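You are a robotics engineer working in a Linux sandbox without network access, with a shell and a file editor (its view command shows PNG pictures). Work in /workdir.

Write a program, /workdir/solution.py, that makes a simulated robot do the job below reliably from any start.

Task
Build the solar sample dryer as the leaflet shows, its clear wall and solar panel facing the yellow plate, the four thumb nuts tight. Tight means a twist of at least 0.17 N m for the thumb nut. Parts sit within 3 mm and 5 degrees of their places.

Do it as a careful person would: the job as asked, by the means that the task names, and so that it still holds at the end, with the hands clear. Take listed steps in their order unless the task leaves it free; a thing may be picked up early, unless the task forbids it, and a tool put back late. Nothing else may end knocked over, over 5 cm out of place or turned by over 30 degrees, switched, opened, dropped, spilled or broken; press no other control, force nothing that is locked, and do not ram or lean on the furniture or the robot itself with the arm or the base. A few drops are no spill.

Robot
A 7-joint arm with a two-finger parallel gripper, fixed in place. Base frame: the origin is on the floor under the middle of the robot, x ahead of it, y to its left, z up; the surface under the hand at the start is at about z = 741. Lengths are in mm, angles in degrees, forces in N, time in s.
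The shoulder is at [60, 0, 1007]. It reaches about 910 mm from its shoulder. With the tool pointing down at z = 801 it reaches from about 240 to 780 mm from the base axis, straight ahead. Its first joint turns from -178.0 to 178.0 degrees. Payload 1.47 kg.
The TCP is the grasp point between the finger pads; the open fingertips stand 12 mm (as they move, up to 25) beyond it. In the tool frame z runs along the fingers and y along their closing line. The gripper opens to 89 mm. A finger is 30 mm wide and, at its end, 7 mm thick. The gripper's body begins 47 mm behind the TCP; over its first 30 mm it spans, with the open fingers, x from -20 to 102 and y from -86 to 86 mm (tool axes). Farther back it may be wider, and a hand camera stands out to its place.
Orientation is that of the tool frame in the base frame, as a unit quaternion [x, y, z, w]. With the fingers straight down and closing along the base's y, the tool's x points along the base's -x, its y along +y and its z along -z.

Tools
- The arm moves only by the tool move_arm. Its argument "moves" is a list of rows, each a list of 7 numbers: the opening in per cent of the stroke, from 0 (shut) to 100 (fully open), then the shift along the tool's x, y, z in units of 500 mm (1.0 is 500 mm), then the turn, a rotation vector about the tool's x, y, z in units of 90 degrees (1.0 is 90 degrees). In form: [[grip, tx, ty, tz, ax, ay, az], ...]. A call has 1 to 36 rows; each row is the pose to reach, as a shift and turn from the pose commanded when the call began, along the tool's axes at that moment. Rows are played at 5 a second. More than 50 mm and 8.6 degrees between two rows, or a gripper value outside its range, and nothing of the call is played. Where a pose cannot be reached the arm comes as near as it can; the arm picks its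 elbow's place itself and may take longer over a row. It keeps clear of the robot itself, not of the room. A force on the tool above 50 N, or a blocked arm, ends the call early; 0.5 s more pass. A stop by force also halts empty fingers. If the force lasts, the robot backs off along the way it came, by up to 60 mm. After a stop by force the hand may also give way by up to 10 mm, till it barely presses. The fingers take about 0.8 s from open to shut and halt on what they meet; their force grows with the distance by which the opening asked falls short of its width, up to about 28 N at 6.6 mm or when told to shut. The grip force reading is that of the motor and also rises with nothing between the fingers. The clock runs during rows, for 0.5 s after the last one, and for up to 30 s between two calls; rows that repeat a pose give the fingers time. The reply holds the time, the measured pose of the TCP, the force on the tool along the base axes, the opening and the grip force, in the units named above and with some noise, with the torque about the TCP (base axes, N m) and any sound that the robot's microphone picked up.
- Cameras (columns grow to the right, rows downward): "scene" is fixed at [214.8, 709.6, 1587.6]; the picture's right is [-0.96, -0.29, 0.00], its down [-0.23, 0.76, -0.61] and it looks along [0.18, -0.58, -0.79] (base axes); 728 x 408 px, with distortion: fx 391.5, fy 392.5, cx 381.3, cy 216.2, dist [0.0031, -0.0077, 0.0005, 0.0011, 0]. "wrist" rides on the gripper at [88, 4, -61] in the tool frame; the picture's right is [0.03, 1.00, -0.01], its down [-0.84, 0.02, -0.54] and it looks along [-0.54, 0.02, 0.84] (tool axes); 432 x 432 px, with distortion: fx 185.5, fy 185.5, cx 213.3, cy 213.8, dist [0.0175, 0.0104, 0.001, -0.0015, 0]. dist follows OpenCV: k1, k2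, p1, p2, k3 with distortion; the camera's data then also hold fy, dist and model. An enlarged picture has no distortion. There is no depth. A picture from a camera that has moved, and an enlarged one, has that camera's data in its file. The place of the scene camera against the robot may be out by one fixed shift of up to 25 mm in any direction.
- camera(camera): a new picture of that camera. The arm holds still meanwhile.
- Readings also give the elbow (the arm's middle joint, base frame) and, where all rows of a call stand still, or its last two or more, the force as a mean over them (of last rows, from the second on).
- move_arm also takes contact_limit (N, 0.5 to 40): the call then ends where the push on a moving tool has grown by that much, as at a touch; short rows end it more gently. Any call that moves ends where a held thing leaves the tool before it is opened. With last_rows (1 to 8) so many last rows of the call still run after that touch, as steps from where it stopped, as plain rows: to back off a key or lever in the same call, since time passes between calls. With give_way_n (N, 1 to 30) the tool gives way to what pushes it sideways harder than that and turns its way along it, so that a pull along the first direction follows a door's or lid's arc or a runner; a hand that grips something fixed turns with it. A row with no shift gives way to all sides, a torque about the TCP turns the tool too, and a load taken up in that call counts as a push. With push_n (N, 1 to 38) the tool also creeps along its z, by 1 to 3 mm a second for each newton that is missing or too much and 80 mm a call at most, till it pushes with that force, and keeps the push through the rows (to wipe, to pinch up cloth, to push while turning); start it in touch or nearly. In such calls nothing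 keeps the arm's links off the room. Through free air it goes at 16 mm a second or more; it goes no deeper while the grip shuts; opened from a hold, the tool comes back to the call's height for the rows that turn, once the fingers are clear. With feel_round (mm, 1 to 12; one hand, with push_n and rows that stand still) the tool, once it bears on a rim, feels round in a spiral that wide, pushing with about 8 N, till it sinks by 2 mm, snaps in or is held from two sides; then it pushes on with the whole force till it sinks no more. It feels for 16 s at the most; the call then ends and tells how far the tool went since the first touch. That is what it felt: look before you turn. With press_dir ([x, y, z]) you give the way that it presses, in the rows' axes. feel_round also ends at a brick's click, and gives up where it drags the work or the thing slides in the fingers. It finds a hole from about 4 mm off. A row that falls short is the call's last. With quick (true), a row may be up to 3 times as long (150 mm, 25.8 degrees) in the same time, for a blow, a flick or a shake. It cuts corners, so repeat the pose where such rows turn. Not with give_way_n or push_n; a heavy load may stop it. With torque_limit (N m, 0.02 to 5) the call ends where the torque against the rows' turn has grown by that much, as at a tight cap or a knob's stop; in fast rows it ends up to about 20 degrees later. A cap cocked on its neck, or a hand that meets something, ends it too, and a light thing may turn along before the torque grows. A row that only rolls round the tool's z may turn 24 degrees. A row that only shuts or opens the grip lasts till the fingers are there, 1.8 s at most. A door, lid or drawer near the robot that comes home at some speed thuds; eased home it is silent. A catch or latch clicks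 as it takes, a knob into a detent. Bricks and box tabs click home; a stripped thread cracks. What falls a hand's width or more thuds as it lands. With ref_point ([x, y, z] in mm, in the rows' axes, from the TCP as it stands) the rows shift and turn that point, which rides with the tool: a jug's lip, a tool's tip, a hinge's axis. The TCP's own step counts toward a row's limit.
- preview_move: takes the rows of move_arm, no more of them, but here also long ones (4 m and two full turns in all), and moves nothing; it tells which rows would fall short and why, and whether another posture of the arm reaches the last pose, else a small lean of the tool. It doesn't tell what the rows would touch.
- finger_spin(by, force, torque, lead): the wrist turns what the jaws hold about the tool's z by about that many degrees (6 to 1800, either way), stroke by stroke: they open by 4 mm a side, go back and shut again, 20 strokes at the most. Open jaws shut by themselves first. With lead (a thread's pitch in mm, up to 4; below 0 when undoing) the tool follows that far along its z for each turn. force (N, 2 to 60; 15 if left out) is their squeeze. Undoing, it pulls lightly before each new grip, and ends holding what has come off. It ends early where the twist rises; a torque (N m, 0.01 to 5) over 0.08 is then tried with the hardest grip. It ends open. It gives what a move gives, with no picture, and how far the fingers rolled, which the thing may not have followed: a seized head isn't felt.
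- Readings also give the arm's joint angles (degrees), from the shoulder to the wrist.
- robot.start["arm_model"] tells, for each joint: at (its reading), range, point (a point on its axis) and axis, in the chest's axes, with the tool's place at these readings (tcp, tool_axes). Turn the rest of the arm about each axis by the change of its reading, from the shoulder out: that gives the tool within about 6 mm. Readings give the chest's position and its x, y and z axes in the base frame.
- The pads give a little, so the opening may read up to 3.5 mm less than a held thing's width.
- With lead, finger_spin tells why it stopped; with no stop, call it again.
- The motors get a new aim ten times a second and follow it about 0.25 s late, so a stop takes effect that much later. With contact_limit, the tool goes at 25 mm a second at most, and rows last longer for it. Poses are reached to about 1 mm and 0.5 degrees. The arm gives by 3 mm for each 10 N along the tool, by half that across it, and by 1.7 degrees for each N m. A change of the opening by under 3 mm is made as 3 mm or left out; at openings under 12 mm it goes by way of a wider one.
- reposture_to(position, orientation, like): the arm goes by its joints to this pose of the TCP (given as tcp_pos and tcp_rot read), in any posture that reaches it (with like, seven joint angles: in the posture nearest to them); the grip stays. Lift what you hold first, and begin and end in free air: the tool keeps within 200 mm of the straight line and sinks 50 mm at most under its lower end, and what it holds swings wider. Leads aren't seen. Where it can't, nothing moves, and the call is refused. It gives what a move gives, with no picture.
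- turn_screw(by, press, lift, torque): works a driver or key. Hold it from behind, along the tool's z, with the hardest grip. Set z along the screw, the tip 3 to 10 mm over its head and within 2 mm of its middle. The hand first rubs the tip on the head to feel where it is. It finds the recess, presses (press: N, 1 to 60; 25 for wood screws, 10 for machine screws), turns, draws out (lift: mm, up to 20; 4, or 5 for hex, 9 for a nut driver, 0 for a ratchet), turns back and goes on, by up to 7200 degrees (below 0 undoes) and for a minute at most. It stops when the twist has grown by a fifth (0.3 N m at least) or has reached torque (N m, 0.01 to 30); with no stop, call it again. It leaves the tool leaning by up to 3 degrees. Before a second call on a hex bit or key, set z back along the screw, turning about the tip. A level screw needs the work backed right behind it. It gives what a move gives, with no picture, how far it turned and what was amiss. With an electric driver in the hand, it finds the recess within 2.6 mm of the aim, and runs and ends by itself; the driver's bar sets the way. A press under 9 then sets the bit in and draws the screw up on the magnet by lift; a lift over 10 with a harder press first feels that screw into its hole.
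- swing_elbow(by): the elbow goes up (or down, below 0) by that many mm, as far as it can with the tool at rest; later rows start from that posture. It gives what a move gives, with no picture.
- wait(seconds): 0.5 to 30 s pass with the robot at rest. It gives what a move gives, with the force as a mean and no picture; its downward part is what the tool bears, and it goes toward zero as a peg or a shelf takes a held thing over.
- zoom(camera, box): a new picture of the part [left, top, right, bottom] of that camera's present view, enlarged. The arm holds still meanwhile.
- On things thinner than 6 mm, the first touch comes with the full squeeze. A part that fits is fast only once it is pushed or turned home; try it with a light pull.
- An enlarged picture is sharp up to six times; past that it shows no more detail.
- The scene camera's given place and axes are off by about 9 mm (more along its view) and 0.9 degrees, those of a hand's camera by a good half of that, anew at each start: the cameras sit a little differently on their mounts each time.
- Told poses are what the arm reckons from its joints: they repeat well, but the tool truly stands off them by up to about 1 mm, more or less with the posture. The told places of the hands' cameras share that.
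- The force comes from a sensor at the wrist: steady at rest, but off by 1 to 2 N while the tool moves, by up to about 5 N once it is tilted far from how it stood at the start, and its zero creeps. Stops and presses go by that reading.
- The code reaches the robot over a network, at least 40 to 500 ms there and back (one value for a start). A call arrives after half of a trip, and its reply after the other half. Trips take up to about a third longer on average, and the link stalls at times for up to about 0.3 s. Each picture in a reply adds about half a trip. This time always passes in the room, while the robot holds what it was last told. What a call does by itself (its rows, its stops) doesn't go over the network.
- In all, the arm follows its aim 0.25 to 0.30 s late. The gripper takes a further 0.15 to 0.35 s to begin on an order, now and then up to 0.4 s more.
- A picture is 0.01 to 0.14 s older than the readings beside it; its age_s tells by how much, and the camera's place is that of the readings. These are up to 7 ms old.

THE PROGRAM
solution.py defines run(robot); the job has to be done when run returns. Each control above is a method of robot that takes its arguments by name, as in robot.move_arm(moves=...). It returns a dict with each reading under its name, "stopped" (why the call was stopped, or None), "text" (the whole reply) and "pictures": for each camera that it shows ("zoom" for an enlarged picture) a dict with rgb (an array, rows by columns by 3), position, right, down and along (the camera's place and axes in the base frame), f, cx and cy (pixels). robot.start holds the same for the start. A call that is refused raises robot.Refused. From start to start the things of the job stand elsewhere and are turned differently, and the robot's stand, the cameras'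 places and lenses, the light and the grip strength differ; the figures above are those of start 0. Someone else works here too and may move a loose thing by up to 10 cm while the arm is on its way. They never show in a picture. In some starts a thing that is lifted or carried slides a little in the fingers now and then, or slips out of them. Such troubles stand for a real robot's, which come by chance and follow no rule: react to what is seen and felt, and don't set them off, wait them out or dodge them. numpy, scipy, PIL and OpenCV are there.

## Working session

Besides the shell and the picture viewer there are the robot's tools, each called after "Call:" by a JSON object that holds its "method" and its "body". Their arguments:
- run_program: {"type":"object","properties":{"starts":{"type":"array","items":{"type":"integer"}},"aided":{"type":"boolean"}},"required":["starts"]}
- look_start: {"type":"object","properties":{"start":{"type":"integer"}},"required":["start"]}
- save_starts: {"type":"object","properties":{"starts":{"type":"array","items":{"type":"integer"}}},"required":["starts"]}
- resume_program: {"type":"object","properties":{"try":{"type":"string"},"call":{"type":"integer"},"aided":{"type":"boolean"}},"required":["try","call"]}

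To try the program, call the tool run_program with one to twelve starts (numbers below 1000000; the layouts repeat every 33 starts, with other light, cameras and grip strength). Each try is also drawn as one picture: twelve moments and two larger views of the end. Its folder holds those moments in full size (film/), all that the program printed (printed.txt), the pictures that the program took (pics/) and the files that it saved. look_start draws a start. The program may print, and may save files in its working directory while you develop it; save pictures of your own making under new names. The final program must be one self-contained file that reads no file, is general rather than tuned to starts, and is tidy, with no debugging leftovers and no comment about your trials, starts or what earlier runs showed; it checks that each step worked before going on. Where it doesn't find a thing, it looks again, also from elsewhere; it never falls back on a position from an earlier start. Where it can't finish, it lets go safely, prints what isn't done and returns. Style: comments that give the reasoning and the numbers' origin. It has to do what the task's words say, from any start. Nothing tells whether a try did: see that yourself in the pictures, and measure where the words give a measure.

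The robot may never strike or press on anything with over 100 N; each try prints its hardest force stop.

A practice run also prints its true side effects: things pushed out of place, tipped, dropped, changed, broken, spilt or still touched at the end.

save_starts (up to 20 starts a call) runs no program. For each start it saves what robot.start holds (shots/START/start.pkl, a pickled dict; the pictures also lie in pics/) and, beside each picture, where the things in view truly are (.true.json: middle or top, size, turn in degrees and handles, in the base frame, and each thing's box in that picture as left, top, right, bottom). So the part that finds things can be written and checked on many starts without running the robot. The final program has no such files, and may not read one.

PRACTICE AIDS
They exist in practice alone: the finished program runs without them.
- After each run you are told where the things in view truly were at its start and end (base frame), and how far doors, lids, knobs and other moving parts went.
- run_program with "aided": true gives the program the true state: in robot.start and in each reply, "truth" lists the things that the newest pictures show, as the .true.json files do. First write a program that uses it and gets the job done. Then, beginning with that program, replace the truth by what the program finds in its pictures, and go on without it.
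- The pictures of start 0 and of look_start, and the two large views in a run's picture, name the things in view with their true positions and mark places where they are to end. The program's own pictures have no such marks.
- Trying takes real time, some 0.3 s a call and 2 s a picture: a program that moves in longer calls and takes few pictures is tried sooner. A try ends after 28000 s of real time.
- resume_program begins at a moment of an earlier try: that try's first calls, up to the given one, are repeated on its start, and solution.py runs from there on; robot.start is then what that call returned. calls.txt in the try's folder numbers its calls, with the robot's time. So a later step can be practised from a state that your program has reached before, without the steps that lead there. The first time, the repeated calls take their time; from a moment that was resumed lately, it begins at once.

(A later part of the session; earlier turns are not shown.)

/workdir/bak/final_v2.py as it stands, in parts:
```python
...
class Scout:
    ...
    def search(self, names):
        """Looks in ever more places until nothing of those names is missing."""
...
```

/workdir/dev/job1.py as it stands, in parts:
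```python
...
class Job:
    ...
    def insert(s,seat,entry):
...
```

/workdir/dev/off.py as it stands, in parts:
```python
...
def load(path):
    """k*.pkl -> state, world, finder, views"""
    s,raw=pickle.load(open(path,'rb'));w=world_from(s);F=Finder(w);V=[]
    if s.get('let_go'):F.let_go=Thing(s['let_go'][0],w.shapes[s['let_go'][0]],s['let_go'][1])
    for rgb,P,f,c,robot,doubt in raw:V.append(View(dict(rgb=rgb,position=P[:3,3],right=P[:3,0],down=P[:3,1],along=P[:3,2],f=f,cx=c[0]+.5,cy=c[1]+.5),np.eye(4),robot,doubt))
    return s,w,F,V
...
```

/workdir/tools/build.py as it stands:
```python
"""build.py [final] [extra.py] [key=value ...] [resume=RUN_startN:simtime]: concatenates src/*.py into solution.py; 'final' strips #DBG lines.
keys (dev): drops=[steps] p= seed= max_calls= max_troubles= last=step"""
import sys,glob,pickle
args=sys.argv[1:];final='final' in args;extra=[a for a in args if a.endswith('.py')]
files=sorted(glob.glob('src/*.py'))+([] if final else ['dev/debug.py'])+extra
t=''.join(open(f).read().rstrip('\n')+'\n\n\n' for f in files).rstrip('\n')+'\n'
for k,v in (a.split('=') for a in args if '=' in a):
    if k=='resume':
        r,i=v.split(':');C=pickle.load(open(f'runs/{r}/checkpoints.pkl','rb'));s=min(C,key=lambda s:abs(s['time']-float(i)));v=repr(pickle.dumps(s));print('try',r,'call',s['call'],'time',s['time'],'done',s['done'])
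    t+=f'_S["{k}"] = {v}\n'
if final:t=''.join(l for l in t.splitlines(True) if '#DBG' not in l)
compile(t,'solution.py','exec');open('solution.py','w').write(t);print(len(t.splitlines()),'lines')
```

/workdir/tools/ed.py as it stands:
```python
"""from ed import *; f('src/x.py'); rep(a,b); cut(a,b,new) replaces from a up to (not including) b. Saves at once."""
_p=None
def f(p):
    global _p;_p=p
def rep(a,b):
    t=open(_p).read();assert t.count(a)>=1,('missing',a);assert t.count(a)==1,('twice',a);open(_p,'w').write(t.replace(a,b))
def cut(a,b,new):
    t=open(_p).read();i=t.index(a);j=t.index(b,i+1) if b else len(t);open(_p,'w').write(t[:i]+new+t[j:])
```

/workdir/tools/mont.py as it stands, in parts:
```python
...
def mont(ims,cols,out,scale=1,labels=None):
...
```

```bash
cd /workdir && cat src/j_job.py
```

```text
# The leaflet's steps: the part, its seat on the base, and the heights over the seat of the rims
# that it has to pass. A nut first comes to rest where the thread begins.
THREAD, PITCH = 5.8, 1
STEPS = [*[("post", shift(x, y, POCKET_FLOOR), [ROD_TOP - POCKET_FLOOR, DECK - POCKET_FLOOR])
           for x, y in RODS],
         ("black wall", shift(0, 65, DECK), [EAVES - DECK]),
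         *[("louvred wall", shift(x, 0, DECK) @ turn(z=90), [EAVES - DECK]) for x in (-85, 85)],
         *[("screen", shift(z=z), [EAVES - z]) for z in (DECK, DECK + SCREEN_HEIGHT)],
         ("clear wall", shift(0, -65, DECK), [EAVES - DECK]),
         ("roof", shift(z=EAVES), [ROD_TOP - EAVES]),
         *[("nut", shift(x, y, ROOF_TOP + THREAD), [ROD_TOP - ROOF_TOP - THREAD]) for x, y in RODS],
         ("fan", shift(z=ROOF_TOP), [14]),
         ("mast", shift(0, MAST_Y, ROOF_TOP), [20]),
         ("panel", shift(0, MAST_Y, ROOF_TOP + MAST_LENGTH - PANEL_BORE), [PANEL_BORE])]
# The rods have play in the roof, and the mast in its socket, so their tips are measured on their
# own: the shape, and its height over the seat of the part that goes onto it.
PINS = {"nut": ("rod", ROD_TOP - ROOF_TOP - THREAD), "panel": ("mast", PANEL_BORE - MAST_LENGTH)}
TIGHT = 0.28  # N m: the 0.17 asked for, with a margin for the sensor's drift


class Job(Scout):
    def __init__(self, robot):
        super().__init__(robot)
        self.planner = None
        self.carry, self.origin = None, None  # of the held part
        self.suspect = None  # a place where things may no longer be as they were seen
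        self.way_out = []  # from under an overhang, for when a pick goes wrong
        self.to_do = list(STEPS)

    # ----- taking hold -----

    def look_closely(self, thing, tool):
        """Measures a thing from two places on the way down to its grasp."""
        views = []
        for aside, height in ((45, 110), (0, 25)):
            self.hover(sidestep(thing.pose @ tool, aside), height)
            views.append(self.cameras.view("wrist", thing.skin, 18))
            before = thing.pose
            self.world.refit(thing, views, 10, 8)
            matches = [self.world.agreement(thing, [view]).match for view in views]
            log("look", thing.name, to_twist(inv(before) @ thing.pose).round(1), np.array(matches))  #DBG
            if matches[-1] < max(Finder.FOUND, 0.5 * matches[0]):
                show("gone " + thing.name, views, [thing])  #DBG
                self.finder.doubt(thing, before)
                raise Trouble(f"the {thing.name} is not where it was seen", thing.middle)
        show("pick " + thing.name, views[-1:], [thing])  #DBG
        if self.world.correct_to_twin(thing, views):
            raise Trouble(f"the {thing.name} lies the other way round")

    def reach_round(self, *way):
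        """Brings the open fingers down round a part. Near the end they may touch the floor."""
        for poses in (way, way[len(way) // 2:]):  # a jerk of the arm can feel like a touch
            untouched = self.move(list(poses), contact_limit=6)
            if gap(way[-1], self.arm.pose)[0] < (4 if untouched else 2.5):
                return
            log("met", to_twist(inv(way[-1]) @ self.arm.pose), self.arm.force, self.arm.reply["stopped"])  #DBG
        raise Trouble("the fingers met something", way[-1][:3, 3])

    def edge_in(self, thing, grip, play):
        """The way round a part that is nearly as wide as the fingers open: one finger goes down
        beside it first and pushes it into line, and then the other one swings down."""
        ways, stages = [], ((3, -15, 7), (3, -1, 7), (-1.5, -1, 7), (-2.5, -1, 0), (-2.5, 0, 0))
        for side in (-1, 1):
            tip = [0, side * STROKE / 2, fingertip(STROKE)]
            ways.append([grip @ shift(0, side * (y - play / 2), z) @ about(tip, turn(x=side * tilt))
                         for y, z, tilt in stages])
        return min(ways, key=lambda way: strain(way[1])**4 + min(
            9, self.planner.crowding(way[1], STROKE, self.world.besides(thing))))

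    def pick(self, thing, carry):
        arm, play = self.arm, carry.openings[0] - carry.width
        arm.opening = carry.openings[0]
        self.look_closely(thing, carry.tool @ shift(z=-carry.setback))
        grip = thing.pose @ carry.tool
        above = withdrawn(grip @ shift(z=-carry.setback), 25)
        self.way_out = [above] if carry.setback else []
        self.reach_round(*[above, grip] if play > 5 else self.edge_in(thing, grip, play))
        arm.set_opening(0)
        arm.rest()
        log("width", arm.width, carry.width, arm.force)  #DBG
        if not max(carry.width - 4.5, 0.5) < arm.width < carry.width + 1.5:  # the pads give by up to 3.5 mm
            arm.set_opening(carry.openings[0])
            self.world.things.remove(thing)
            raise Trouble(f"the fingers did not shut squarely on the {thing.name}", thing.middle)
        # The pads centre and align the part; along them it stays where it was.
        x, _, z = (inv(arm.pose) @ grip)[:3, 3]
        self.held, self.hold, self.held_width = thing, shift(x, 0, z) @ inv(carry.tool), arm.width
        self.carry, self.origin = carry, Place(None, thing.pose, [20])
        if 0.02 < abs(grip[2, 1]) < 0.15:  # leaning in its slot, a part would jam as it is drawn out
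            foot = thing.skin[thing.skin[:, 2] < thing.skin[:, 2].min() + 16].mean(0)
            self.move([about(foot, turn_onto(grip[:3, 1], grip[:3, 1] * [1, 1, 0])) @ arm.aim])
        self.draw_out(raised(arm.aim @ shift(z=-carry.setback), 25))
        self.way_out = []

    def draw_out(self, clear):
        """Lifts the held part gently to that tool pose. If it sticks even when wiggled, it is let go."""
        for size in (0.8, 1.5, 2.5, None):
            if self.move([clear], contact_limit=9):
                return
            log("caught", self.arm.force, self.arm.torque)  #DBG
            if size:
                self.move([shift(x, y, 1) @ self.arm.aim for x, y in circling(size)])
        part = self.held
        self.release()
        raise Trouble(f"the {part.name} is caught", part.middle)

    def release(self):
        arm, part = self.arm, self.part_with()
        arm.set_opening(self.carry.openings[1])
        arm.rest()
        if self.carry.width > STROKE - 10:  # drawn along a wall's edges, the pads would take it with them
            face = part.pose[:3, 1]
            arm.line(shift(*-11 * np.sign(dot(face, arm.aim[:3, 2])) * face) @ arm.aim, 1.2, contact_limit=4)
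        arm.line(withdrawn(arm.aim, 25), 9)

    # ----- putting down -----

    def views_of(self, part, host):
        """Pictures of a part and its host's neighbourhood, on which the host is fitted anew."""
        points = part.skin
        if host:
            near = np.linalg.norm(host.skin[:, :2] - part.middle[:2], axis=1) < part.shape.radius + 40
            points = np.r_[points, host.skin[near]]
        views = [self.cameras.view(camera, points, 10) for camera in self.eyes]
        if part is self.held:
            part.pose = self.arm.pose @ self.hold
        if host:
            before = host.pose  #DBG
            seen = self.world.refit(host, views, 4, 2)
            log("host", to_twist(inv(before) @ host.pose)[[0, 1, 2, 5]].round(1), np.array(seen[:2]))  #DBG
            if seen.match < Finder.EXPECTED:
                show("host gone", views, [part, host])  #DBG
                raise Trouble(f"the {host.name} is not where it was", host.middle)
        return views

    def sight(self, place):
        """Measures how the part lies in the fingers, where it may have slid, and where its host is."""
        part, world, arm = self.held, self.world, self.arm
        part.pose = arm.pose @ self.hold
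        views = self.views_of(part, world.named(place.host)[0] if place.host else None)
        self.move([arm.aim])  # a fresh reading of the grip
        pads = part.pose @ inv(self.hold) @ shift(z=fingertip(arm.width) - 10)
        slides, swings = ticks(18, 1.5), ticks(14, np.degrees(1.6 / part.shape.radius))
        poses = variations(part.pose, pads, slides, [0], slides, [0], swings, [0])
        others = world.round_about(part)
        slid = best_of(part.shape, views, poses, part.pose, others, 1.5)
        match, pose = likelier(part.shape, views, part.pose, slid, pads, (1, 0.3, 1, 0.3, 1.5, 0.3), others)
        log("hold", to_twist(inv(pads) @ pose @ inv(part.pose) @ pads).round(1), _S["fits"][0][0], _S["fits"][1][0], to_twist(inv(pads) @ _S["fits"][1][1] @ inv(part.pose) @ pads).round(1)[[0, 2, 4]])  #DBG
        self.hold, part.pose = self.hold @ inv(part.pose) @ pose, pose
        show("over " + part.name, views, [part] + world.named(place.host))  #DBG
        if match < Finder.EXPECTED:
            raise Trouble(f"the {part.name} lies askew in the fingers", part.middle)
        return views

    def pin_offset(self, seat, views):
        """How far the tip that the held part goes onto stands off its due place, in the base's axes."""
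        if seat.host != "base" or self.held.name not in PINS:
            return np.zeros(2)
        (name, height), base = PINS[self.held.name], self.world.dryer
        pin, foot = self.world.shapes[name], shift(*seat.pose[:3, 3] + height * self.world.scale * UP)
        x, share, _ = fit_edges(pin, views, lambda x, _: base.pose @ foot @ from_twist(x),
                                (0.7, 0.7, 0.1, 1.5, 1.5, 1.5), self.held.boxes, (2, 1.2, 0.8, 0.5))
        tip = pin.skin[:, 2].max() * UP
        log("pin", x, share); show("pin", views, [Thing(name, pin, base.pose @ foot @ from_twist(x))])  #DBG
        return apply(from_twist(x), tip)[:2] * (share > 0.2)

    def over(self, place, height):
        """The tool pose that holds the part so high over a place."""
        return raised(self.planner.where(place), height) @ inv(self.hold)

    def height_over(self, place):
        return (self.arm.pose @ self.hold - self.planner.where(place))[2] @ np.r_[self.held.shape.middle, 1]

    def descend(self, place):
        """Lowers the part until it touches. A stop takes 0.25 s, in which a fast hand would push
        the part through the fingers, so near the rims it goes by rows of 1.2 mm."""
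        height, poses = self.height_over(place), []
        while height > -3:
            height -= max(1.2, min([30] + [height - rim - 3 for rim in [*place.rims, 0] if height > rim - 3]))
            poses.append(self.over(place, height))
        self.move(poses, contact_limit=3.5)
        log("down", to_twist(inv(self.planner.where(place)) @ self.arm.pose @ self.hold).round(1), self.arm.force)  #DBG

    def rub(self, place, size):
        """Presses lightly and circles. A post's foot is moved by tilting it, as its rod guides its top."""
        pressed = self.over(place, self.height_over(place) - 1.2)
        tilting = self.held.name == "post" and self.height_over(place) < 20
        self.move([(about(pressed[:3, 3], turn(0.8 * x, 0.8 * y)) if tilting else shift(x, y)) @ pressed
                   for x, y in circling(size)])

    def put(self, place):
        """Sets the held part down at a place and lets go."""
        # Let go on the tip of its pin, or beside it, a part would fall off.
        delicate = self.held.name in PINS and place.host
        slack = 2.3 if place.host == "base" else 8
        for count, retry in enumerate(((0, 0), (0, 0), (1.2, 0), (-1.2, 0), (0, 1.2), (0, -1.2))):
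            self.travel(self.over(place, place.rims[0] + 25))
            offset = self.pin_offset(place, self.sight(place)) + retry
            aimed = place._replace(pose=shift(*offset) @ place.pose)
            self.move(straight(self.arm.aim, self.over(aimed, place.rims[0] + 12), 8))
            for size in (0.9, 1.2, 1.6, None):
                self.descend(aimed)
                height = self.height_over(place)
                if (size == 1.2 and 2.5 < height < 14) or (delicate and height < 2.5):
                    self.sight(place)  # it may have slid in the fingers
                if delicate and self.height_over(place) < -2.8:
                    break  # nothing bears it
                # A nut stands only 3 mm higher on the rod's tip; a rub settles a doubtful case.
                if self.height_over(place) < (1.2 if delicate and size == 0.9 else slack):
                    self.move([raised(self.arm.aim, 0.5)])
                    return self.release()
                if size:
                    self.rub(aimed, size)
            # Deep in its guides it can be left to sink: it may have slid unseen, or the hand may touch.
            if (count or place.rims[-1] > 40) and self.height_over(place) < min(place.rims[0] - 8, 10):
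                return self.release()
            self.draw_out(self.over(aimed, max(place.rims[0], self.height_over(place)) + 5))
        raise Trouble(f"the {self.held.name} does not go in", self.held.middle)

    def put_back(self):
        """Empties the hand: where the part came from, or else on whatever lies below it."""
        try:
            if self.held:
                self.put(self.origin)
        except Trouble:
            if self.held:
                self.arm.line(raised(self.arm.aim, self.world.bench - self.arm.aim[2, 3]), contact_limit=4)
                self.release()

    def sits(self, part, seat):
        pose = self.planner.where(seat)
        if part.name == "nut":  # anywhere along the thread
            pose = raised(pose, np.clip(part.pose[2, 3] - pose[2, 3], -THREAD, 1))
        distance, angle = part.off(pose)
        log("sits", part.name, to_twist(inv(pose) @ part.pose).round(1), distance, angle)  #DBG
        return distance < 2.7 and angle < (10 if part.name == "nut" else 4)

    def look_at_placed(self, part, seat):
        # Seen edge-on, a wall doesn't show its height.
        self.hover(sidestep(self.arm.aim, 70 * part.name.endswith("wall")), 20)
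        views = self.views_of(part, self.world.dryer)
        self.world.refit(part, views)
        seated, others = self.planner.where(seat), self.world.round_about(part)
        match, part.pose = likelier(part.shape, views, seated, part.pose, shift(*part.middle),
                                    (0.7, 0.7, 0.5, 1, 1, 1.5), others)
        self.align_scene_camera(*views)
        log("placed", _S["fits"][0][0], _S["fits"][1][0], np.array(part.off(_S["fits"][1][1]))); show("sits " + part.name, views, [part, self.world.dryer])  #DBG
        if match < Finder.EXPECTED:
            raise Trouble(f"the {part.name} does not show where it was let go", part.middle)

    # ----- the nuts -----

    def grip_nut(self, pose):
        """Brings the open fingers round a nut on its rod, as upright as the arm can reach.
        Returns how far the tool leans."""
        world, bearing = self.world, bearing_of(pose[:3, 3])[0]
        options = [(lean, Grasp(turn(z=bearing), 24.4 * world.scale, 3.5, lean))
                   for lean in sorted(range(-20, 31, 5), key=abs)]
        nut = shift(*pose[:3, 3])
        lean, grasp = next(((lean, g) for lean, g in options if effort(nut @ g.tool, 10) < 0.8), options[-1])
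        self.arm.opening = grasp.width + 15
        self.hover(nut @ grasp.tool, 20)
        self.reach_round(nut @ grasp.tool)
        return lean

    def run_down_leaning(self, axis):
        """finger_spin turns about the tool's axis. A leaning tool has to swing about the rod's."""
        arm, middle, opening = self.arm, self.arm.aim, self.arm.opening
        angles = [a for a in range(60, -61, -10) if strain(about(axis, turn(z=a)) @ middle) < 1]
        for _ in range(3000 // max(angles[0] - angles[-1], 30)):
            stroke = [about(axis, shift(z=PITCH * (a - angles[0]) / 360) @ turn(z=a)) @ middle
                      for a in angles]
            arm.play(stroke[::-1])
            arm.set_opening(0)
            free = arm.play(stroke, quick=True, torque_limit=0.12)
            arm.set_opening(opening)
            if not free:
                break
            middle = raised(middle, PITCH * (angles[-1] - angles[0]) / 360)
        arm.play([middle])

    def tighten(self, pose):
        """Turns the nut at that pose until the wrist feels the twist that is asked for."""
        arm = self.arm
        if abs(self.grip_nut(pose)) > 0:
            self.run_down_leaning(pose[:3, 3])
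        for _ in range(5):  # a call ends after about three of the six turns
            reply = arm.note(self.robot.finger_spin(by=1800, force=15, torque=TIGHT, lead=PITCH))
            log("spin", reply["stopped"], reply.get("fingers rolled"), arm.torque, [l for l in reply["text"].splitlines() if "sound" in l or "heard" in l])  #DBG
            if reply["stopped"]:
                break
        arm.aim = arm.pose
        arm.set_opening(arm.opening)
        arm.line(withdrawn(arm.aim, 20), 9)
        if "rose to the torque" not in (reply["stopped"] or ""):
            raise Trouble("a nut did not come tight", pose[:3, 3])

    def screw_down(self, nut, seat):
        """Tightens a nut that rests on its rod, and returns its final seat."""
        self.tighten(raised(self.planner.where(seat), nut.pose[2, 3] - self.planner.where(seat)[2, 3]))
        seat = seat._replace(pose=raised(seat.pose, -THREAD * self.world.scale))
        nut.pose = self.planner.where(seat)
        self.look_at_placed(nut, seat)
        log("nut down", np.array(nut.off(self.planner.where(seat))))  #DBG
        if nut.off(self.planner.where(seat))[0] > 2.7:
            raise Trouble("a nut is tight but not down on the roof", nut.middle)
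        return seat

    # ----- the whole job -----

    def fit_part(self, name, seat):
        """Does the next thing that a part needs, and tells whether it is now built in."""
        world, goal = self.world, self.planner.where(seat)
        parts = sorted(world.named(name), key=lambda part: (  # a fallen one may lie in the others' way
            abs(part.pose[2, 2]) > 0.98 and part.skin[:, 2].min() < world.bench + 8,
            np.linalg.norm(part.middle - goal[:3, 3])))
        part = parts[0]
        if part.off(goal)[0] > 10 or not self.sits(part, seat):
            part, move = next(((p, m) for p in parts if (m := self.planner.next_move(p, seat))), (part, None))
            if move is None:
                self.finder.doubt(part, part.pose)
                raise Trouble(f"the {name} can't be got at", part.middle)
            self.planner.tried.append(move.path[0] if isinstance(move, Shove) else part.pose @ move.tool)
            if isinstance(move, Shove):
                self.shove(move)
                return False
            self.pick(part, move)
            self.put(move.place)
            if move.place.host == "rack":  # it may come to lean either way in its slot
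                world.things.remove(part)
                self.suspect = part.middle
            if move.place.host != "base":
                return False
            self.look_at_placed(part, seat)
            if not self.sits(part, seat):
                raise Trouble(f"the {name} does not sit right", part.middle)
        world.join(part, (self.screw_down(part, seat) if name == "nut" else seat).pose)
        return True

    def make_room(self):
        """Sets aside a part that lies too near the base, and tells whether no more do."""
        order = [name for name, _, _ in STEPS]
        for part in self.world.named("screen", "nut", "fan", "mast", "panel"):
            earlier = self.world.named(*order[:order.index(part.name)])
            if len(self.planner.tried) < 6 and (move := self.planner.move_aside(part, earlier)):
                self.planner.tried.append(part.pose @ move.tool)
                self.pick(part, move)
                self.put(move.place)
                return False
        return True

    def shove(self, shove):
        part, back = shove.thing, shift(z=-shove.setback)
        path = inv(part.pose) @ shove.path  # it rides with the part, so that a close look corrects it
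        self.arm.opening = STROKE
        self.look_closely(part, path[0] @ back)
        self.arm.set_opening(0)
        self.hover(part.pose @ path[0] @ back, 20)
        self.way_out = [self.arm.aim] if shove.setback else []
        path = part.pose @ path
        self.reach_round(path[0])
        if dot(part.pose[2, :3], shove.back) > 0.9:  # from above: 1.5 mm past the touch, it presses with 5 N
            self.arm.line(raised(path[1], -3), 1.2, contact_limit=3.5)
            path = raised(path[1:], self.arm.aim[2, 3] - 1.5 - path[1][2, 3])
            self.move([path[0]])
            log("pressing", self.arm.force)  #DBG
        self.move(list(path), contact_limit=10)
        log("shoved", part.name, self.arm.force, self.arm.reply["stopped"])  #DBG
        clear = shift(*shove.poses[-1][:3, :3] @ (6 * shove.back)) @ self.arm.aim
        self.move([clear, clear @ back], contact_limit=10)
        self.way_out = []
        self.world.things.remove(part)
        self.move(straight(self.arm.aim, eased(self.arm.aim, self.arm.aim[2, 3] + 100), 20))
        self.suspect = apply(shove.poses[-1], part.shape.middle)

    def retreat(self):
        """Empties the hand and takes it clear of the work."""
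        self.put_back()
        while self.way_out:
            self.arm.line(self.way_out.pop(), 9)
        self.arm.line(eased(self.arm.aim, self.world.bench + 200), 20)

    def persist(self, action, *needed):
        """Repeats an action until it is done, taking stock after each trouble."""
        last = "it took too many moves"
        for _ in range(20):
            checkpoint(self)  #DBG
            try:
                if self.suspect is not None and self.planner:
                    point, self.suspect = self.suspect, None
                    self.look_round(point)
                self.search(needed)
                self.raise_elbow()
                if action() is not False:
                    return
            except (Trouble, self.robot.Refused) as trouble:
                troubled(trouble)  #DBG
                print(f"Trying again, as {trouble}.")
                last, self.suspect = str(trouble), getattr(trouble, "where", None)
                self.retries += 1
                self.retreat()
        raise Hopeless(last)

    def build(self):
        world = self.world
        self.persist(self.calibrate_hand_camera)
        self.persist(self.survey)
        self.planner = Planner(world, self.cameras)
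        self.persist(self.calibrate_scene_camera, "base")
        self.persist(self.make_room, "base")
        self.follow_leaflet()

    def follow_leaflet(self):
        world = self.world
        while self.to_do:
            name, pose, rims = self.to_do[0]
            log("STEP", name)  #DBG
            seat = Place("base", scaled(pose, world.scale), [rim * world.scale for rim in rims])
            self.persist(lambda: self.fit_part(name, seat), name, "base")
            if name == "nut" and not world.wanted["nut"]:
                for x, y in RODS:  # tightening one nut may have eased another
                    nut = scaled(shift(x, y, ROOF_TOP), world.scale)
                    self.persist(lambda: self.tighten(world.dryer.pose @ nut), "base")
            self.to_do.pop(0)
            self.planner.tried.clear()
        self.hover(self.arm.aim, 80)
        # Upright, and a hand's length over the panel, the hand is well clear.
        self.travel(from_polar([to_polar(self.arm.aim)[0], 440, world.bench + 400, 0, 0, 0]))


def run(robot):
    robot = Recorder(robot)  #DBG
    job = Job(robot)
    resume(job)  #DBG
    try:
        job.build()
        print("The dryer is built and its four nuts are tight.")
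    except (Hopeless, Trouble, robot.Refused) as reason:
        left = ", ".join(name for name, _, _ in job.to_do) or "clearing the hand"
        print(f"Stopped, as {reason}. Not done: {left}.")
        with suppress(robot.Refused):
            job.retreat()
    print(" " * 3000)  #DBG
```

```bash
cd /workdir && sed -n '370,380p;438,470p' runs/038_start165/calls.txt | cut -c1-200; ls runs/038_start165/pics | wc -l; ls runs/038_start165/pics | tail -5; for d in runs/038_start*; do echo $d $(grep finger_spin $d/calls.txt | awk '{print $1":"int($2)}' | tr '\n' ' '); done
```

```text
370 671.2 s move_arm
371 671.4 s zoom
372 671.6 s zoom
373 675.7 s move_arm
374 677.2 s move_arm
375 739.6 s finger_spin
376 817.0 s finger_spin
377 818.3 s move_arm
378 819.5 s move_arm
379 821.3 s move_arm
380 821.4 s zoom
438 1053.9 s zoom
439 1054.2 s zoom
440 1057.8 s move_arm
441 1059.3 s move_arm
442 1122.6 s finger_spin
443 1182.7 s finger_spin
444 1240.8 s finger_spin
445 1242.1 s move_arm
446 1243.4 s move_arm
447 1244.5 s move_arm
448 1248.8 s move_arm
449 1250.7 s reposture_to
450 1254.9 s move_arm
451 1255.0 s zoom
452 1258.7 s move_arm
453 1258.9 s zoom
454 1260.7 s move_arm
455 1260.9 s zoom
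456 1262.7 s move_arm
457 1262.9 s zoom
458 1265.3 s move_arm
459 1265.5 s zoom
460 1265.7 s zoom
461 1274.7 s move_arm
462 1276.2 s move_arm
463 1289.0 s finger_spin
464 1290.3 s move_arm
465 1291.6 s move_arm
466 1293.4 s move_arm
467 1293.5 s zoom
468 1293.8 s zoom
469 1301.5 s move_arm
470 1301.7 s zoom
362
654_zoom.png
662_zoom.json
662_zoom.png
663_zoom.json
663_zoom.png
runs/038_start165 375:739 376:817 408:926 409:987 410:1011 442:1122 443:1182 444:1240 463:1289 495:1400 496:1460 497:1484 505:1511 510:1581 515:1605 520:1624
runs/038_start166 390:929 391:990 392:1026 427:1159 428:1219 429:1255 462:1382 463:1442 464:1485 496:1608 497:1668 498:1714 506:1739 511:1763 516:1783 521:1804
runs/038_start167 374:708 375:778 407:889 408:958 464:1115 465:1183 497:1296 498:1365 506:1389 511:1409 516:1429 521:1469
runs/038_start168 393:884 394:945 395:989 429:1115 430:1176 431:1222 463:1342 464:1402 465:1448 499:1569 500:1629 501:1704 509:1734 514:1757 519:1779 526:1817
runs/038_start169 384:749 385:810 386:845 418:956 419:1018 420:1052 456:1171 457:1232 458:1267 492:1385 493:1446 494:1489 502:1513 507:1532 512:1557 517:1577
runs/038_start170 368:774 369:835 370:889 402:1004 403:1074 404:1120 438:1237 439:1297 440:1354 474:1470 475:1531 476:1587 484:1612 489:1633 494:1654 499:1693
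runs/038_start171 382:732 383:792 384:839 421:954 422:1015 423:1061 455:1172 456:1233 457:1279 489:1388 490:1449 491:1494 499:1521 504:1541 509:1561 514:1602
runs/038_start172 374:740 375:800 376:833 529:1192 563:1309 564:1369 565:1403 597:1513 598:1573 599:1608 607:1632 618:1666 623:1688 628:1707
runs/038_start173 372:690 373:750 374:784 407:900 408:961 409:997 441:1100 442:1160 443:1195 475:1300 476:1370 477:1393 485:1417 490:1437 495:1469 500:1499
runs/038_start174 393:765 394:822 429:945 430:1002 462:1112 463:1177 499:1291 500:1355 508:1377 513:1399 518:1417 523:1439
runs/038_start175 420:793 421:853 422:905 482:1079 483:1139 484:1184 541:1360 542:1429 543:1462 595:1620 596:1680 597:1726 605:1748 610:1768 615:1803 620:1827
runs/038_start32 364:759 365:819 366:874 398:985 399:1046 400:1092 435:1224 436:1286 437:1340 469:1454 470:1514 471:1568 481:1629 486:1650 491:1672 496:1695
```

```bash
cd /workdir && cat > solution.py <<'E'
def run(robot):
    print(robot.start["stopped"])
    print(robot.start["text"])
E
```

```text
(no output)
```

Call:
{"method": "resume_program", "body": {"try": "038_start165", "call": 444}}

```text
start 165: the program ran to its end; ended at 1241 s after 0 calls; force stops 0; side effects: the hand isn't clear of sd nut2; picture: runs/039_start165/film.png
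truly, at the start (base frame, mm): dryer base middle [445.0, -73.0, 804.0], turned -90.0 degrees; grooved post middle [285.0, -177.0, 787.0], turned 171.0 degrees; grooved post middle [433.0, -547.0, 787.0], turned 27.0 degrees; grooved post middle [508.0, -237.0, 787.0], turned 141.0 degrees; grooved post middle [293.0, -122.0, 787.0], turned -175.0 degrees; louvred wall middle [505.0, 177.0, 788.0], turned -95.0 degrees; louvred wall middle [539.0, 174.0, 788.0], turned -95.0 degrees; clear wall middle [574.0, 171.0, 788.0], turned -95.0 degrees; black wall middle [609.0, 168.0, 788.0], turned -95.0 degrees; drying screen middle [366.0, 176.0, 760.0], turned -103.0 degrees; drying screen middle [455.0, 451.0, 760.0], turned -126.0 degrees; dryer roof middle [340.0, -344.0, 754.0], turned 179.0 degrees; dryer fan middle [600.0, -71.0, 755.0], turned -162.0 degrees; square mast middle [389.0, -485.0, 783.0], turned -95.0 degrees; solar panel middle [517.0, -453.0, 763.0], turned -174.0 degrees; thumb nut middle [457.0, 137.0, 748.0], turned 68.0 degrees
truly, at the end (base frame, mm): dryer base middle [445.0, -73.0, 804.0], turned -90.0 degrees; grooved post middle [382.0, 9.0, 804.0], turned -180.0 degrees; grooved post middle [383.0, -156.0, 804.0], turned 90.0 degrees; grooved post middle [508.0, 10.0, 804.0], turned -90.0 degrees; louvred wall middle [445.0, 9.0, 805.0], turned -180.0 degrees; clear wall middle [383.0, -73.0, 805.0], turned 90.0 degrees; black wall middle [509.0, -73.0, 805.0], turned 90.0 degrees; drying screen middle [445.0, -73.0, 818.0], turned 91.0 degrees; dryer roof middle [446.0, -72.0, 862.0], turned -90.0 degrees; dryer fan middle [600.0, -71.0, 755.0], turned -162.0 degrees; square mast middle [389.0, -485.0, 783.0], turned -95.0 degrees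; thumb nut middle [507.0, 10.0, 862.0], turned 160.0 degrees; thumb nut middle [276.0, 242.0, 748.0], turned 80.0 degrees; thumb nut middle [381.0, 9.0, 862.0], turned 99.0 degrees; thumb nut middle [508.0, -155.0, 862.0], turned 157.0 degrees
it turns too hard, or the strokes slip, at about 0.22 N m
time: 1240.8
tcp_pos: [381.0, 9.0, 890.4]
tcp_rot: [-0.615, 0.788, -0.008, 0.011]
contact_force: [-0.2, 0.6, 0.1]
mean force: [-0.02, -0.24, -0.15]
ft_torque: [-0.09, -0.05, 0.0]
gripper_width: 35.1
grip_force: 0.0
joint angles: [-67.5, -56.2, 63.1, 150.1, 51.9, 71.7, 63.9]
elbow: [15.0, 231.0, 1190.0]
chest position: [0.0, -0.0, 1006.9]
chest axes: [[1.0, 0.0, 0.0], [0.0, 1.0, 0.0], [0.0, 0.0, 1.0]]
fingers rolled: 379.0
strokes: 5
stopped: it turns too hard, or the strokes slip, at about 0.22 N m
```

Call:
{"method": "resume_program", "body": {"try": "038_start165", "call": 510}}

```text
start 165: the program ran to its end; ended at 1582 s after 0 calls; force stops 0; side effects: the hand isn't clear of sd nut0; picture: runs/040_start165/film.png
truly, at the start (base frame, mm): dryer base middle [445.0, -73.0, 804.0], turned -90.0 degrees; grooved post middle [285.0, -177.0, 787.0], turned 171.0 degrees; grooved post middle [433.0, -547.0, 787.0], turned 27.0 degrees; grooved post middle [508.0, -237.0, 787.0], turned 141.0 degrees; grooved post middle [293.0, -122.0, 787.0], turned -175.0 degrees; louvred wall middle [505.0, 177.0, 788.0], turned -95.0 degrees; louvred wall middle [539.0, 174.0, 788.0], turned -95.0 degrees; clear wall middle [574.0, 171.0, 788.0], turned -95.0 degrees; black wall middle [609.0, 168.0, 788.0], turned -95.0 degrees; drying screen middle [366.0, 176.0, 760.0], turned -103.0 degrees; drying screen middle [455.0, 451.0, 760.0],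 turned -126.0 degrees; dryer roof middle [340.0, -344.0, 754.0], turned 179.0 degrees; dryer fan middle [600.0, -71.0, 755.0], turned -162.0 degrees; square mast middle [389.0, -485.0, 783.0], turned -95.0 degrees; solar panel middle [517.0, -453.0, 763.0], turned -174.0 degrees; thumb nut middle [457.0, 137.0, 748.0], turned 68.0 degrees
truly, at the end (base frame, mm): dryer base middle [445.0, -73.0, 804.0], turned -90.0 degrees; grooved post middle [382.0, 9.0, 804.0], turned -180.0 degrees; grooved post middle [383.0, -156.0, 804.0], turned 90.0 degrees; grooved post middle [508.0, 10.0, 804.0], turned -90.0 degrees; louvred wall middle [445.0, 10.0, 805.0], turned -180.0 degrees; clear wall middle [383.0, -73.0, 805.0], turned 90.0 degrees; drying screen middle [445.0, -73.0, 818.0], turned 90.0 degrees; dryer roof middle [446.0, -72.0, 862.0], turned -90.0 degrees; dryer fan middle [600.0, -71.0, 755.0], turned -162.0 degrees; square mast middle [389.0, -485.0, 783.0], turned -95.0 degrees; solar panel middle [517.0, -453.0, 763.0], turned -174.0 degrees; thumb nut middle [507.0, 10.0, 862.0], turned 158.0 degrees; thumb nut middle [382.0, -155.0, 862.0], turned 78.0 degrees; thumb nut middle [381.0, 9.0, 862.0], turned 85.0 degrees; thumb nut middle [508.0, -155.0, 862.0], turned 156.0 degrees; leaflet middle [778.0, -209.0, 870.0], turned -96.0 degrees
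the twist at the wrist rose to the torque asked for
time: 1581.8
tcp_pos: [507.3, 10.2, 883.0]
tcp_rot: [0.723, 0.69, 0.001, -0.001]
contact_force: [-0.2, 0.9, 0.0]
mean force: [-0.1, 0.77, 0.0]
ft_torque: [-0.13, -0.05, -0.01]
gripper_width: 33.2
grip_force: 0.0
joint angles: [-1.5, 2.0, 2.8, 129.3, 0.0, 48.6, -86.1]
elbow: [123.0, 1.0, 1298.0]
chest position: [0.0, -0.0, 1006.9]
chest axes: [[1.0, 0.0, 0.0], [0.0, 1.0, 0.0], [0.0, 0.0, 1.0]]
fingers rolled: 393.0
strokes: 9
stopped: the twist at the wrist rose to the torque asked for
```

```bash
cd /workdir && cp bak/final_v2.py solution.py; cat runs/0[23]*_start*/printed.txt | grep " spin " | sed -E 's/^ *[0-9.]+ //; s/ -?[0-9.]+ \[.*//' | sort | uniq -c | sort -rn | head -20; grep -l "strokes slip" runs/*/printed.txt; ls runs/035_start53; sed -n 1,80p dev/debug.py
```

```text
    583 spin the twist at the wrist rose to the torque asked for
    481 spin None
      2 spin the jaws are shut, and hold nothing
      1 spin the grip shut on nothing
runs/039_start165/printed.txt
calls.txt
checkpoints.pkl
d001_pick_post.jpg
d002_round.jpg
d003_round.jpg
d004_pick_post.jpg
d005_over_post.jpg
d006_over_post.jpg
d007_sits_post.jpg
d008_sits_post.jpg
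d009_pick_post.jpg
d010_round.jpg
d011_round.jpg
d012_pick_post.jpg
d013_over_post.jpg
d014_over_post.jpg
d015_sits_post.jpg
d016_sits_post.jpg
d017_pick_post.jpg
d018_over_post.jpg
d019_over_post.jpg
d020_sits_post.jpg
d021_sits_post.jpg
d022_pick_post.jpg
d023_over_post.jpg
d024_over_post.jpg
d025_sits_post.jpg
d026_sits_post.jpg
d027_pick_black_wall.jpg
d028_over_black_wall.jpg
d029_over_black_wall.jpg
d030_sits_black_wall.jpg
d031_sits_black_wall.jpg
d032_pick_louvred_wall.jpg
d033_over_louvred_wall.jpg
d034_over_louvred_wall.jpg
d035_sits_louvred_wall.jpg
d036_sits_louvred_wall.jpg
d037_pick_louvred_wall.jpg
d038_over_louvred_wall.jpg
d039_over_louvred_wall.jpg
d040_sits_louvred_wall.jpg
d041_sits_louvred_wall.jpg
d042_pick_screen.jpg
d043_over_screen.jpg
d044_over_screen.jpg
d045_sits_screen.jpg
d046_sits_screen.jpg
d047_pick_screen.jpg
d048_over_screen.jpg
d049_over_screen.jpg
d050_sits_screen.jpg
d051_sits_screen.jpg
d052_pick_clear_wall.jpg
d053_over_clear_wall.jpg
d054_over_clear_wall.jpg
d055_sits_clear_wall.jpg
d056_sits_clear_wall.jpg
d057_pick_roof.jpg
d058_over_roof.jpg
d059_over_roof.jpg
d060_sits_roof.jpg
d061_sits_roof.jpg
d062_pick_nut.jpg
d063_over_nut.jpg
d064_over_nut.jpg
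d065_pin.jpg
d066_pin.jpg
d067_over_nut.jpg
d068_over_nut.jpg
d069_sits_nut.jpg
d070_sits_nut.jpg
d071_sits_nut.jpg
d072_sits_nut.jpg
d073_pick_nut.jpg
d074_over_nut.jpg
d075_over_nut.jpg
d076_pin.jpg
d077_pin.jpg
d078_over_nut.jpg
d079_over_nut.jpg
d080_sits_nut.jpg
d081_sits_nut.jpg
d082_sits_nut.jpg
d083_sits_nut.jpg
d084_pick_nut.jpg
d085_over_nut.jpg
d086_over_nut.jpg
d087_pin.jpg
d088_pin.jpg
d089_over_nut.jpg
d090_over_nut.jpg
d091_sits_nut.jpg
d092_sits_nut.jpg
d093_sits_nut.jpg
d094_sits_nut.jpg
d095_pick_nut.jpg
d096_over_nut.jpg
d097_over_nut.jpg
d098_pin.jpg
d099_pin.jpg
d100_over_nut.jpg
d101_over_nut.jpg
d102_sits_nut.jpg
d103_sits_nut.jpg
d104_sits_nut.jpg
d105_sits_nut.jpg
d106_pick_fan.jpg
d107_over_fan.jpg
d108_over_fan.jpg
d109_sits_fan.jpg
d110_sits_fan.jpg
d111_pick_mast.jpg
d112_over_mast.jpg
d113_over_mast.jpg
d114_sits_mast.jpg
d115_sits_mast.jpg
d116_pick_panel.jpg
d117_over_panel.jpg
d118_over_panel.jpg
d119_pin.jpg
d120_pin.jpg
d121_over_panel.jpg
d122_over_panel.jpg
d123_sits_panel.jpg
d124_sits_panel.jpg
film
film.png
k01_survey.pkl
k02_round.pkl
k03_round.pkl
pics
printed.txt
solution.py
np.set_printoptions(precision=2, suppress=True, linewidth=200)
import pickle, time as _time
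_S = {'n': 0, 'job': None, 'truth': []}
def log(*a):
    j = _S['job']
    print('%6.1f' % (j.arm.reply['time'] if j else 0), *[round(float(x), 2) if isinstance(x, (float, np.floating)) else x for x in a])
def note_truth(r):
    for t in r.get('truth', []):
        _S['truth'] = [u for u in _S['truth'] if u['name'] != t['name'] or np.linalg.norm(np.subtract(u['centre'], t['centre'])) > 15] + [t]
def show(tag, views, items):
    for v in views:
        im = cv2.resize(v.rgb[..., ::-1], None, fx=2, fy=2, interpolation=cv2.INTER_CUBIC)
        im = (255 * (im / 255) ** .75).astype(np.uint8)
        for k, t in enumerate(items):
            oth = [b for u in items if u is not t for b in u.boxes]
            for p in v.edges(t.shape, t.pose, oth)[1]:
                cv2.circle(im, tuple(np.rint(((p + .5) * 2 - .5) * 16).astype(int)), 14, [(0, 0, 255), (0, 255, 0), (255, 0, 255)][k % 3], -1, cv2.LINE_AA, 4)
        _S['n'] += 1
        cv2.imwrite('d%03d_%s.jpg' % (_S['n'], tag.replace(' ', '_')), im)
class Recorder:
    """Counts the calls."""
    def __init__(s, robot):
        s.robot, s.start, s.Refused = robot, robot.start, robot.Refused
        if 'resume' in _S:
            s.start = {**s.start, 'pictures': {k: {**v, 'rgb': np.zeros(v['shape'])} for k, v in pickle.loads(_S['resume'])['lenses'].items()}}
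            if 'tcp_pos' not in s.start: s.start = {**robot.wait(seconds=.5), 'pictures': s.start['pictures']}
    def __getattr__(s, name):
        def call(**kw):
            _S['calls'] = _S.get('calls', 0) + 1
            return getattr(s.robot, name)(**kw)
        return call
def state_of(j):
    w = j.world; g = j.finder.let_go
    return dict(scale=w.scale, bench=w.bench, things=[(t.name, t.pose) for t in w.things], corr=copy.deepcopy(j.cameras.correction), mount=j.cameras.mount,
                done=sum(KIT.values()) - sum(w.wanted.values()), eyes=list(j.eyes), aim=j.arm.aim, opening=j.arm.opening, call=_S.get('calls', 0), truth=_S['truth'],
                suspect=j.suspect, let_go=g and (g.name, g.pose), time=j.arm.reply['time'], ground=j.planner and j.planner.ground,
                lenses={k: {**{q: v[q] for q in ('position', 'right', 'down', 'along', 'f', 'cx', 'cy')}, 'shape': v['rgb'].shape} for k, v in j.cameras.lenses.items()})
def world_from(s, w=None):
    w = w or World(); w.set_sizes(s['scale'], s['bench']); w.things = [Thing(n, w.shapes[n], p) for n, p in s['things']]
    w.rear = w.dryer.pose[:3, 1] if w.named('base') else None
    for n, p, _ in STEPS[:s['done']]:
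        w.things.append(Thing(n, w.shapes[n], p)); w.join(w.things[-1], scaled(raised(p, -THREAD * (n == 'nut')), w.scale))
    return w
def keep(tag, j, views):
    _S['k'] = _S.get('k', 0) + 1; log('keep', _S['k'], tag)
    pickle.dump((state_of(j), [(v.rgb, v.pose, v.f, v.centre, v.robot, v.doubt) for v in views]), open('k%02d_%s.pkl' % (_S['k'], tag), 'wb'))
def checkpoint(j):
    _S.setdefault('cp', []).append(state_of(j)); pickle.dump(_S['cp'], open('checkpoints.pkl', 'wb'))
    if _S.get('calls', 0) - _S.get('calls0', 0) > _S.get('max_calls', 1200) or _S.get('troubles', 0) > _S.get('max_troubles', 8) or len(STEPS) - len(j.to_do) >= _S.get('last', 99):
        raise Hopeless('DEV CAP')
def troubled(t):
    log('TROUBLE', t); _S['troubles'] = _S.get('troubles', 0) + ('slipped' not in str(t))
def sabotage(j, path):
    """Lets go of the part on purpose, somewhere on the way, once in each of the listed steps."""
    k = len(STEPS) - len(j.to_do)
    if j.held and _S.get('moves') and k == int(j.world.scale * 1e6) % 18:
        _S['moves'] = 0; a = j.world.scale * 1e5; j.world.dryer.pose = shift(60 * np.cos(a), 60 * np.sin(a)) @ j.world.dryer.pose; log('SABOTAGE base belief moved')
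    if j.held and k in _S.get('drops', []):
        _S['drops'].remove(k); rng = np.random.default_rng(int(j.world.scale * 1e6) + k + _S.get('seed', 0))
        if rng.random() > _S.get('p', 1): return
        path = [j.arm.aim] + path; path = [p for a, b in zip(path, path[1:]) if gap(a, b)[0] > 1 for p in straight(a, b, 5)]
        n = rng.integers(len(path)); j.move(path[:n][::-6][::-1]); log('SABOTAGE', j.held.name, n, len(path))
        j.arm.set_opening(min(STROKE, j.held_width + 10)); j.arm.rest(); j.move = j.move
        part = j.part_with(); j.world.things.remove(part)
        raise Trouble(f"the {part.name} slipped out", part.middle)
def resume(j):
    if 'resume' in _S:
        s = pickle.loads(_S['resume']); w = world_from(s, j.world); c = j.cameras
        c.correction, c.mount, c.mounts = s['corr'], s['mount'], [s['mount']] * 40
        j.eyes, j.suspect, j.to_do, j.arm.aim, j.arm.opening = s['eyes'], s['suspect'], j.to_do[s['done']:], s['aim'], s['opening']
        if s['let_go']: j.finder.let_go = Thing(s['let_go'][0], w.shapes[s['let_go'][0]], s['let_go'][1])
        j.planner = Planner(w, c); j.planner.ground = s['ground']; j.build = j.follow_leaflet; _S['calls'] = _S['calls0'] = s['call']
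```

```bash
cd /workdir && sed -n 1,40p src/a_base.py; ls runs/038_start169/film; cat tools/mont.py
```

```text
"""Builds the solar sample dryer in the order of its leaflet.

Every thing on the bench has a model of boxes and cylinders, and is found by laying that model's
edges on those of the pictures. Both cameras are first calibrated on the dryer's base. Each part
is then measured before it is gripped, again in the fingers and once more in its seat, and is
lowered by touch. After a slip or any other surprise the program takes stock and plans afresh.
"""
import copy
import itertools
from collections import namedtuple
from contextlib import suppress
from functools import cached_property

import cv2
import numpy as np
from numpy.linalg import inv
from scipy.optimize import least_squares
from scipy.spatial.transform import Rotation

UP = np.array([0.0, 0.0, 1.0])


# ---------------------------------------------------------------------------------------------
# Poses: 4 x 4 matrices, lengths in mm, angles in degrees
# ---------------------------------------------------------------------------------------------

def shift(x=0.0, y=0.0, z=0.0):
    pose = np.eye(4)
    pose[:3, 3] = x, y, z
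    return pose


def turn(x=0.0, y=0.0, z=0.0):
    """The pose that turns by this rotation vector."""
    pose = np.eye(4)
    pose[:3, :3] = cv2.Rodrigues(np.radians([float(x), float(y), float(z)]))[0]
    return pose


def apply(pose, points):
00_0s.png
01_46s.png
02_84s.png
03_123s.png
04_210s.png
05_302s.png
06_465s.png
07_638s.png
08_956s.png
09_1171s.png
10_1489s.png
11_1700s.png
import sys,cv2,numpy as np
def mont(ims,cols,out,scale=1,labels=None):
    ims=[cv2.imread(i) if isinstance(i,str) else i for i in ims]
    ims=[cv2.resize(i,None,fx=scale,fy=scale,interpolation=cv2.INTER_CUBIC if scale>1 else cv2.INTER_AREA) for i in ims]
    h=max(i.shape[0] for i in ims);w=max(i.shape[1] for i in ims)
    rows=(len(ims)+cols-1)//cols
    M=np.zeros((rows*h,cols*w,3),np.uint8)
    for k,i in enumerate(ims):
        if i.ndim==2:i=cv2.cvtColor(i,cv2.COLOR_GRAY2BGR)
        M[k//cols*h:k//cols*h+i.shape[0],k%cols*w:k%cols*w+i.shape[1]]=i
        if labels: cv2.putText(M,str(labels[k]),(k%cols*w+3,k//cols*h+14),0,0.45,(0,255,255),1)
    cv2.imwrite(out,M)
if __name__=='__main__':
    fs=sys.argv[4:]
    mont(fs,int(sys.argv[2]),sys.argv[1],float(sys.argv[3]),[f.split('/')[-1][:-4] for f in fs])
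```

```bash
cd /workdir && cat > dev/ends.py <<'E'
"""ends.py RUN: montage of each try's last scene close-up."""
import sys,glob,json,cv2,numpy as np
sys.path.insert(0,'tools')
from mont import mont
ims,labs=[],[]
for d in sorted(glob.glob(f'runs/{sys.argv[1]}_start*')):
    for j in sorted(glob.glob(d+'/pics/*_zoom.json'),key=lambda p:int(p.split('/')[-1].split('_')[0]))[::-1]:
        c=json.load(open(j))
        if c['position'][2]>1330:
            im=cv2.imread(j[:-5]+'.png');s=330/max(im.shape[:2]);im=cv2.resize(im,None,fx=s,fy=s,interpolation=cv2.INTER_AREA)
            ims.append((255*(im/255)**.75).astype(np.uint8));labs.append(d[9:]);break
mont(ims,4,f'v/ends{sys.argv[1]}.png',1,labs)
E
python dev/ends.py 038
```

```text
(no output)
```

View /workdir/v/ends038.png

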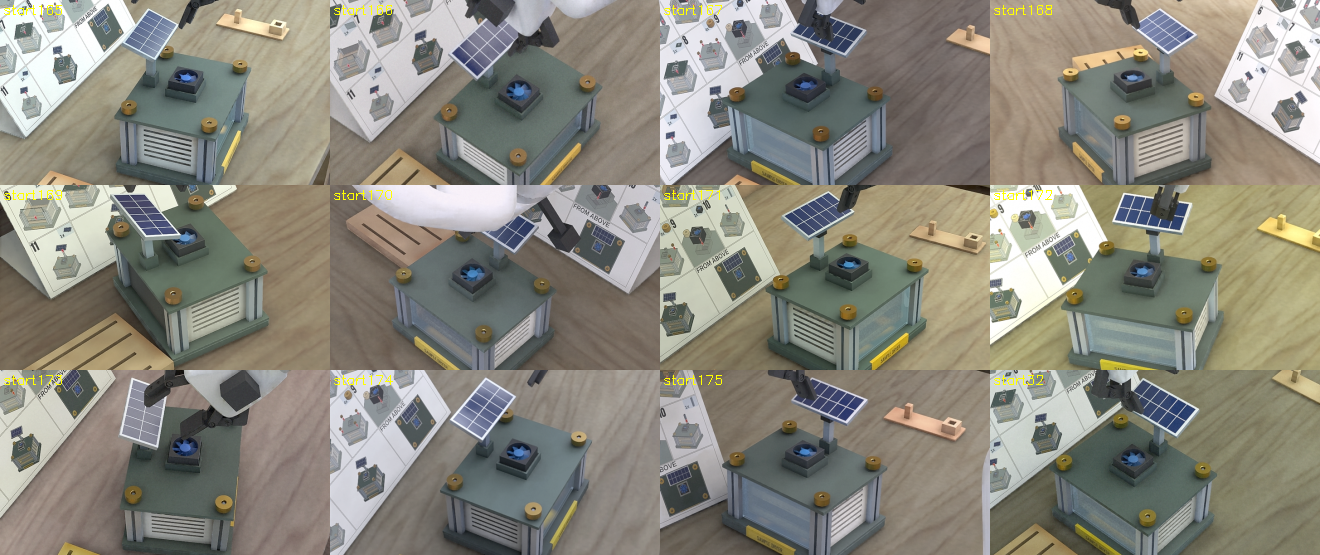

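```bash
cd /workdir && PYTHONPATH=tools python - <<'E'
from ed import *
f('src/a_base.py')
rep("import itertools\n","import itertools\nimport re\n")
f('src/j_job.py')
rep("""TIGHT = 0.28  # N m: the 0.17 asked for, with a margin for the sensor's drift
""","""# The twist aimed at, and the least that will do if the pads slip first: the 0.17 N m asked for,
# with margins for the sensor's drift.
TIGHT, TIGHT_ENOUGH = 0.28, 0.21
""")
rep("""        if "rose to the torque" not in (reply["stopped"] or ""):
""","""        stop = reply["stopped"] or ""
        slip = re.search(r"slip, at about (\\d+\\.\\d+) N m", stop)
        if not ("rose to the torque" in stop or slip and float(slip[1]) >= TIGHT_ENOUGH):
""")
E
python tools/build.py final && diff bak/final_v2.py solution.py; python - <<'E'
import re
print(re.search(r"slip, at about (\d+\.\d+) N m","it turns too hard, or the strokes slip, at about 0.22 N m")[1])
E
```

```text
2412 lines
9a10
> import re
2007c2008,2010
< TIGHT = 0.28  # N m: the 0.17 asked for, with a margin for the sensor's drift
---
> # The twist aimed at, and the least that will do if the pads slip first: the 0.17 N m asked for,
> # with margins for the sensor's drift.
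> TIGHT, TIGHT_ENOUGH = 0.28, 0.21
2268c2271,2273
<         if "rose to the torque" not in (reply["stopped"] or ""):
---
>         stop = reply["stopped"] or ""
>         slip = re.search(r"slip, at about (\d+\.\d+) N m", stop)
>         if not ("rose to the torque" in stop or slip and float(slip[1]) >= TIGHT_ENOUGH):
0.22
```

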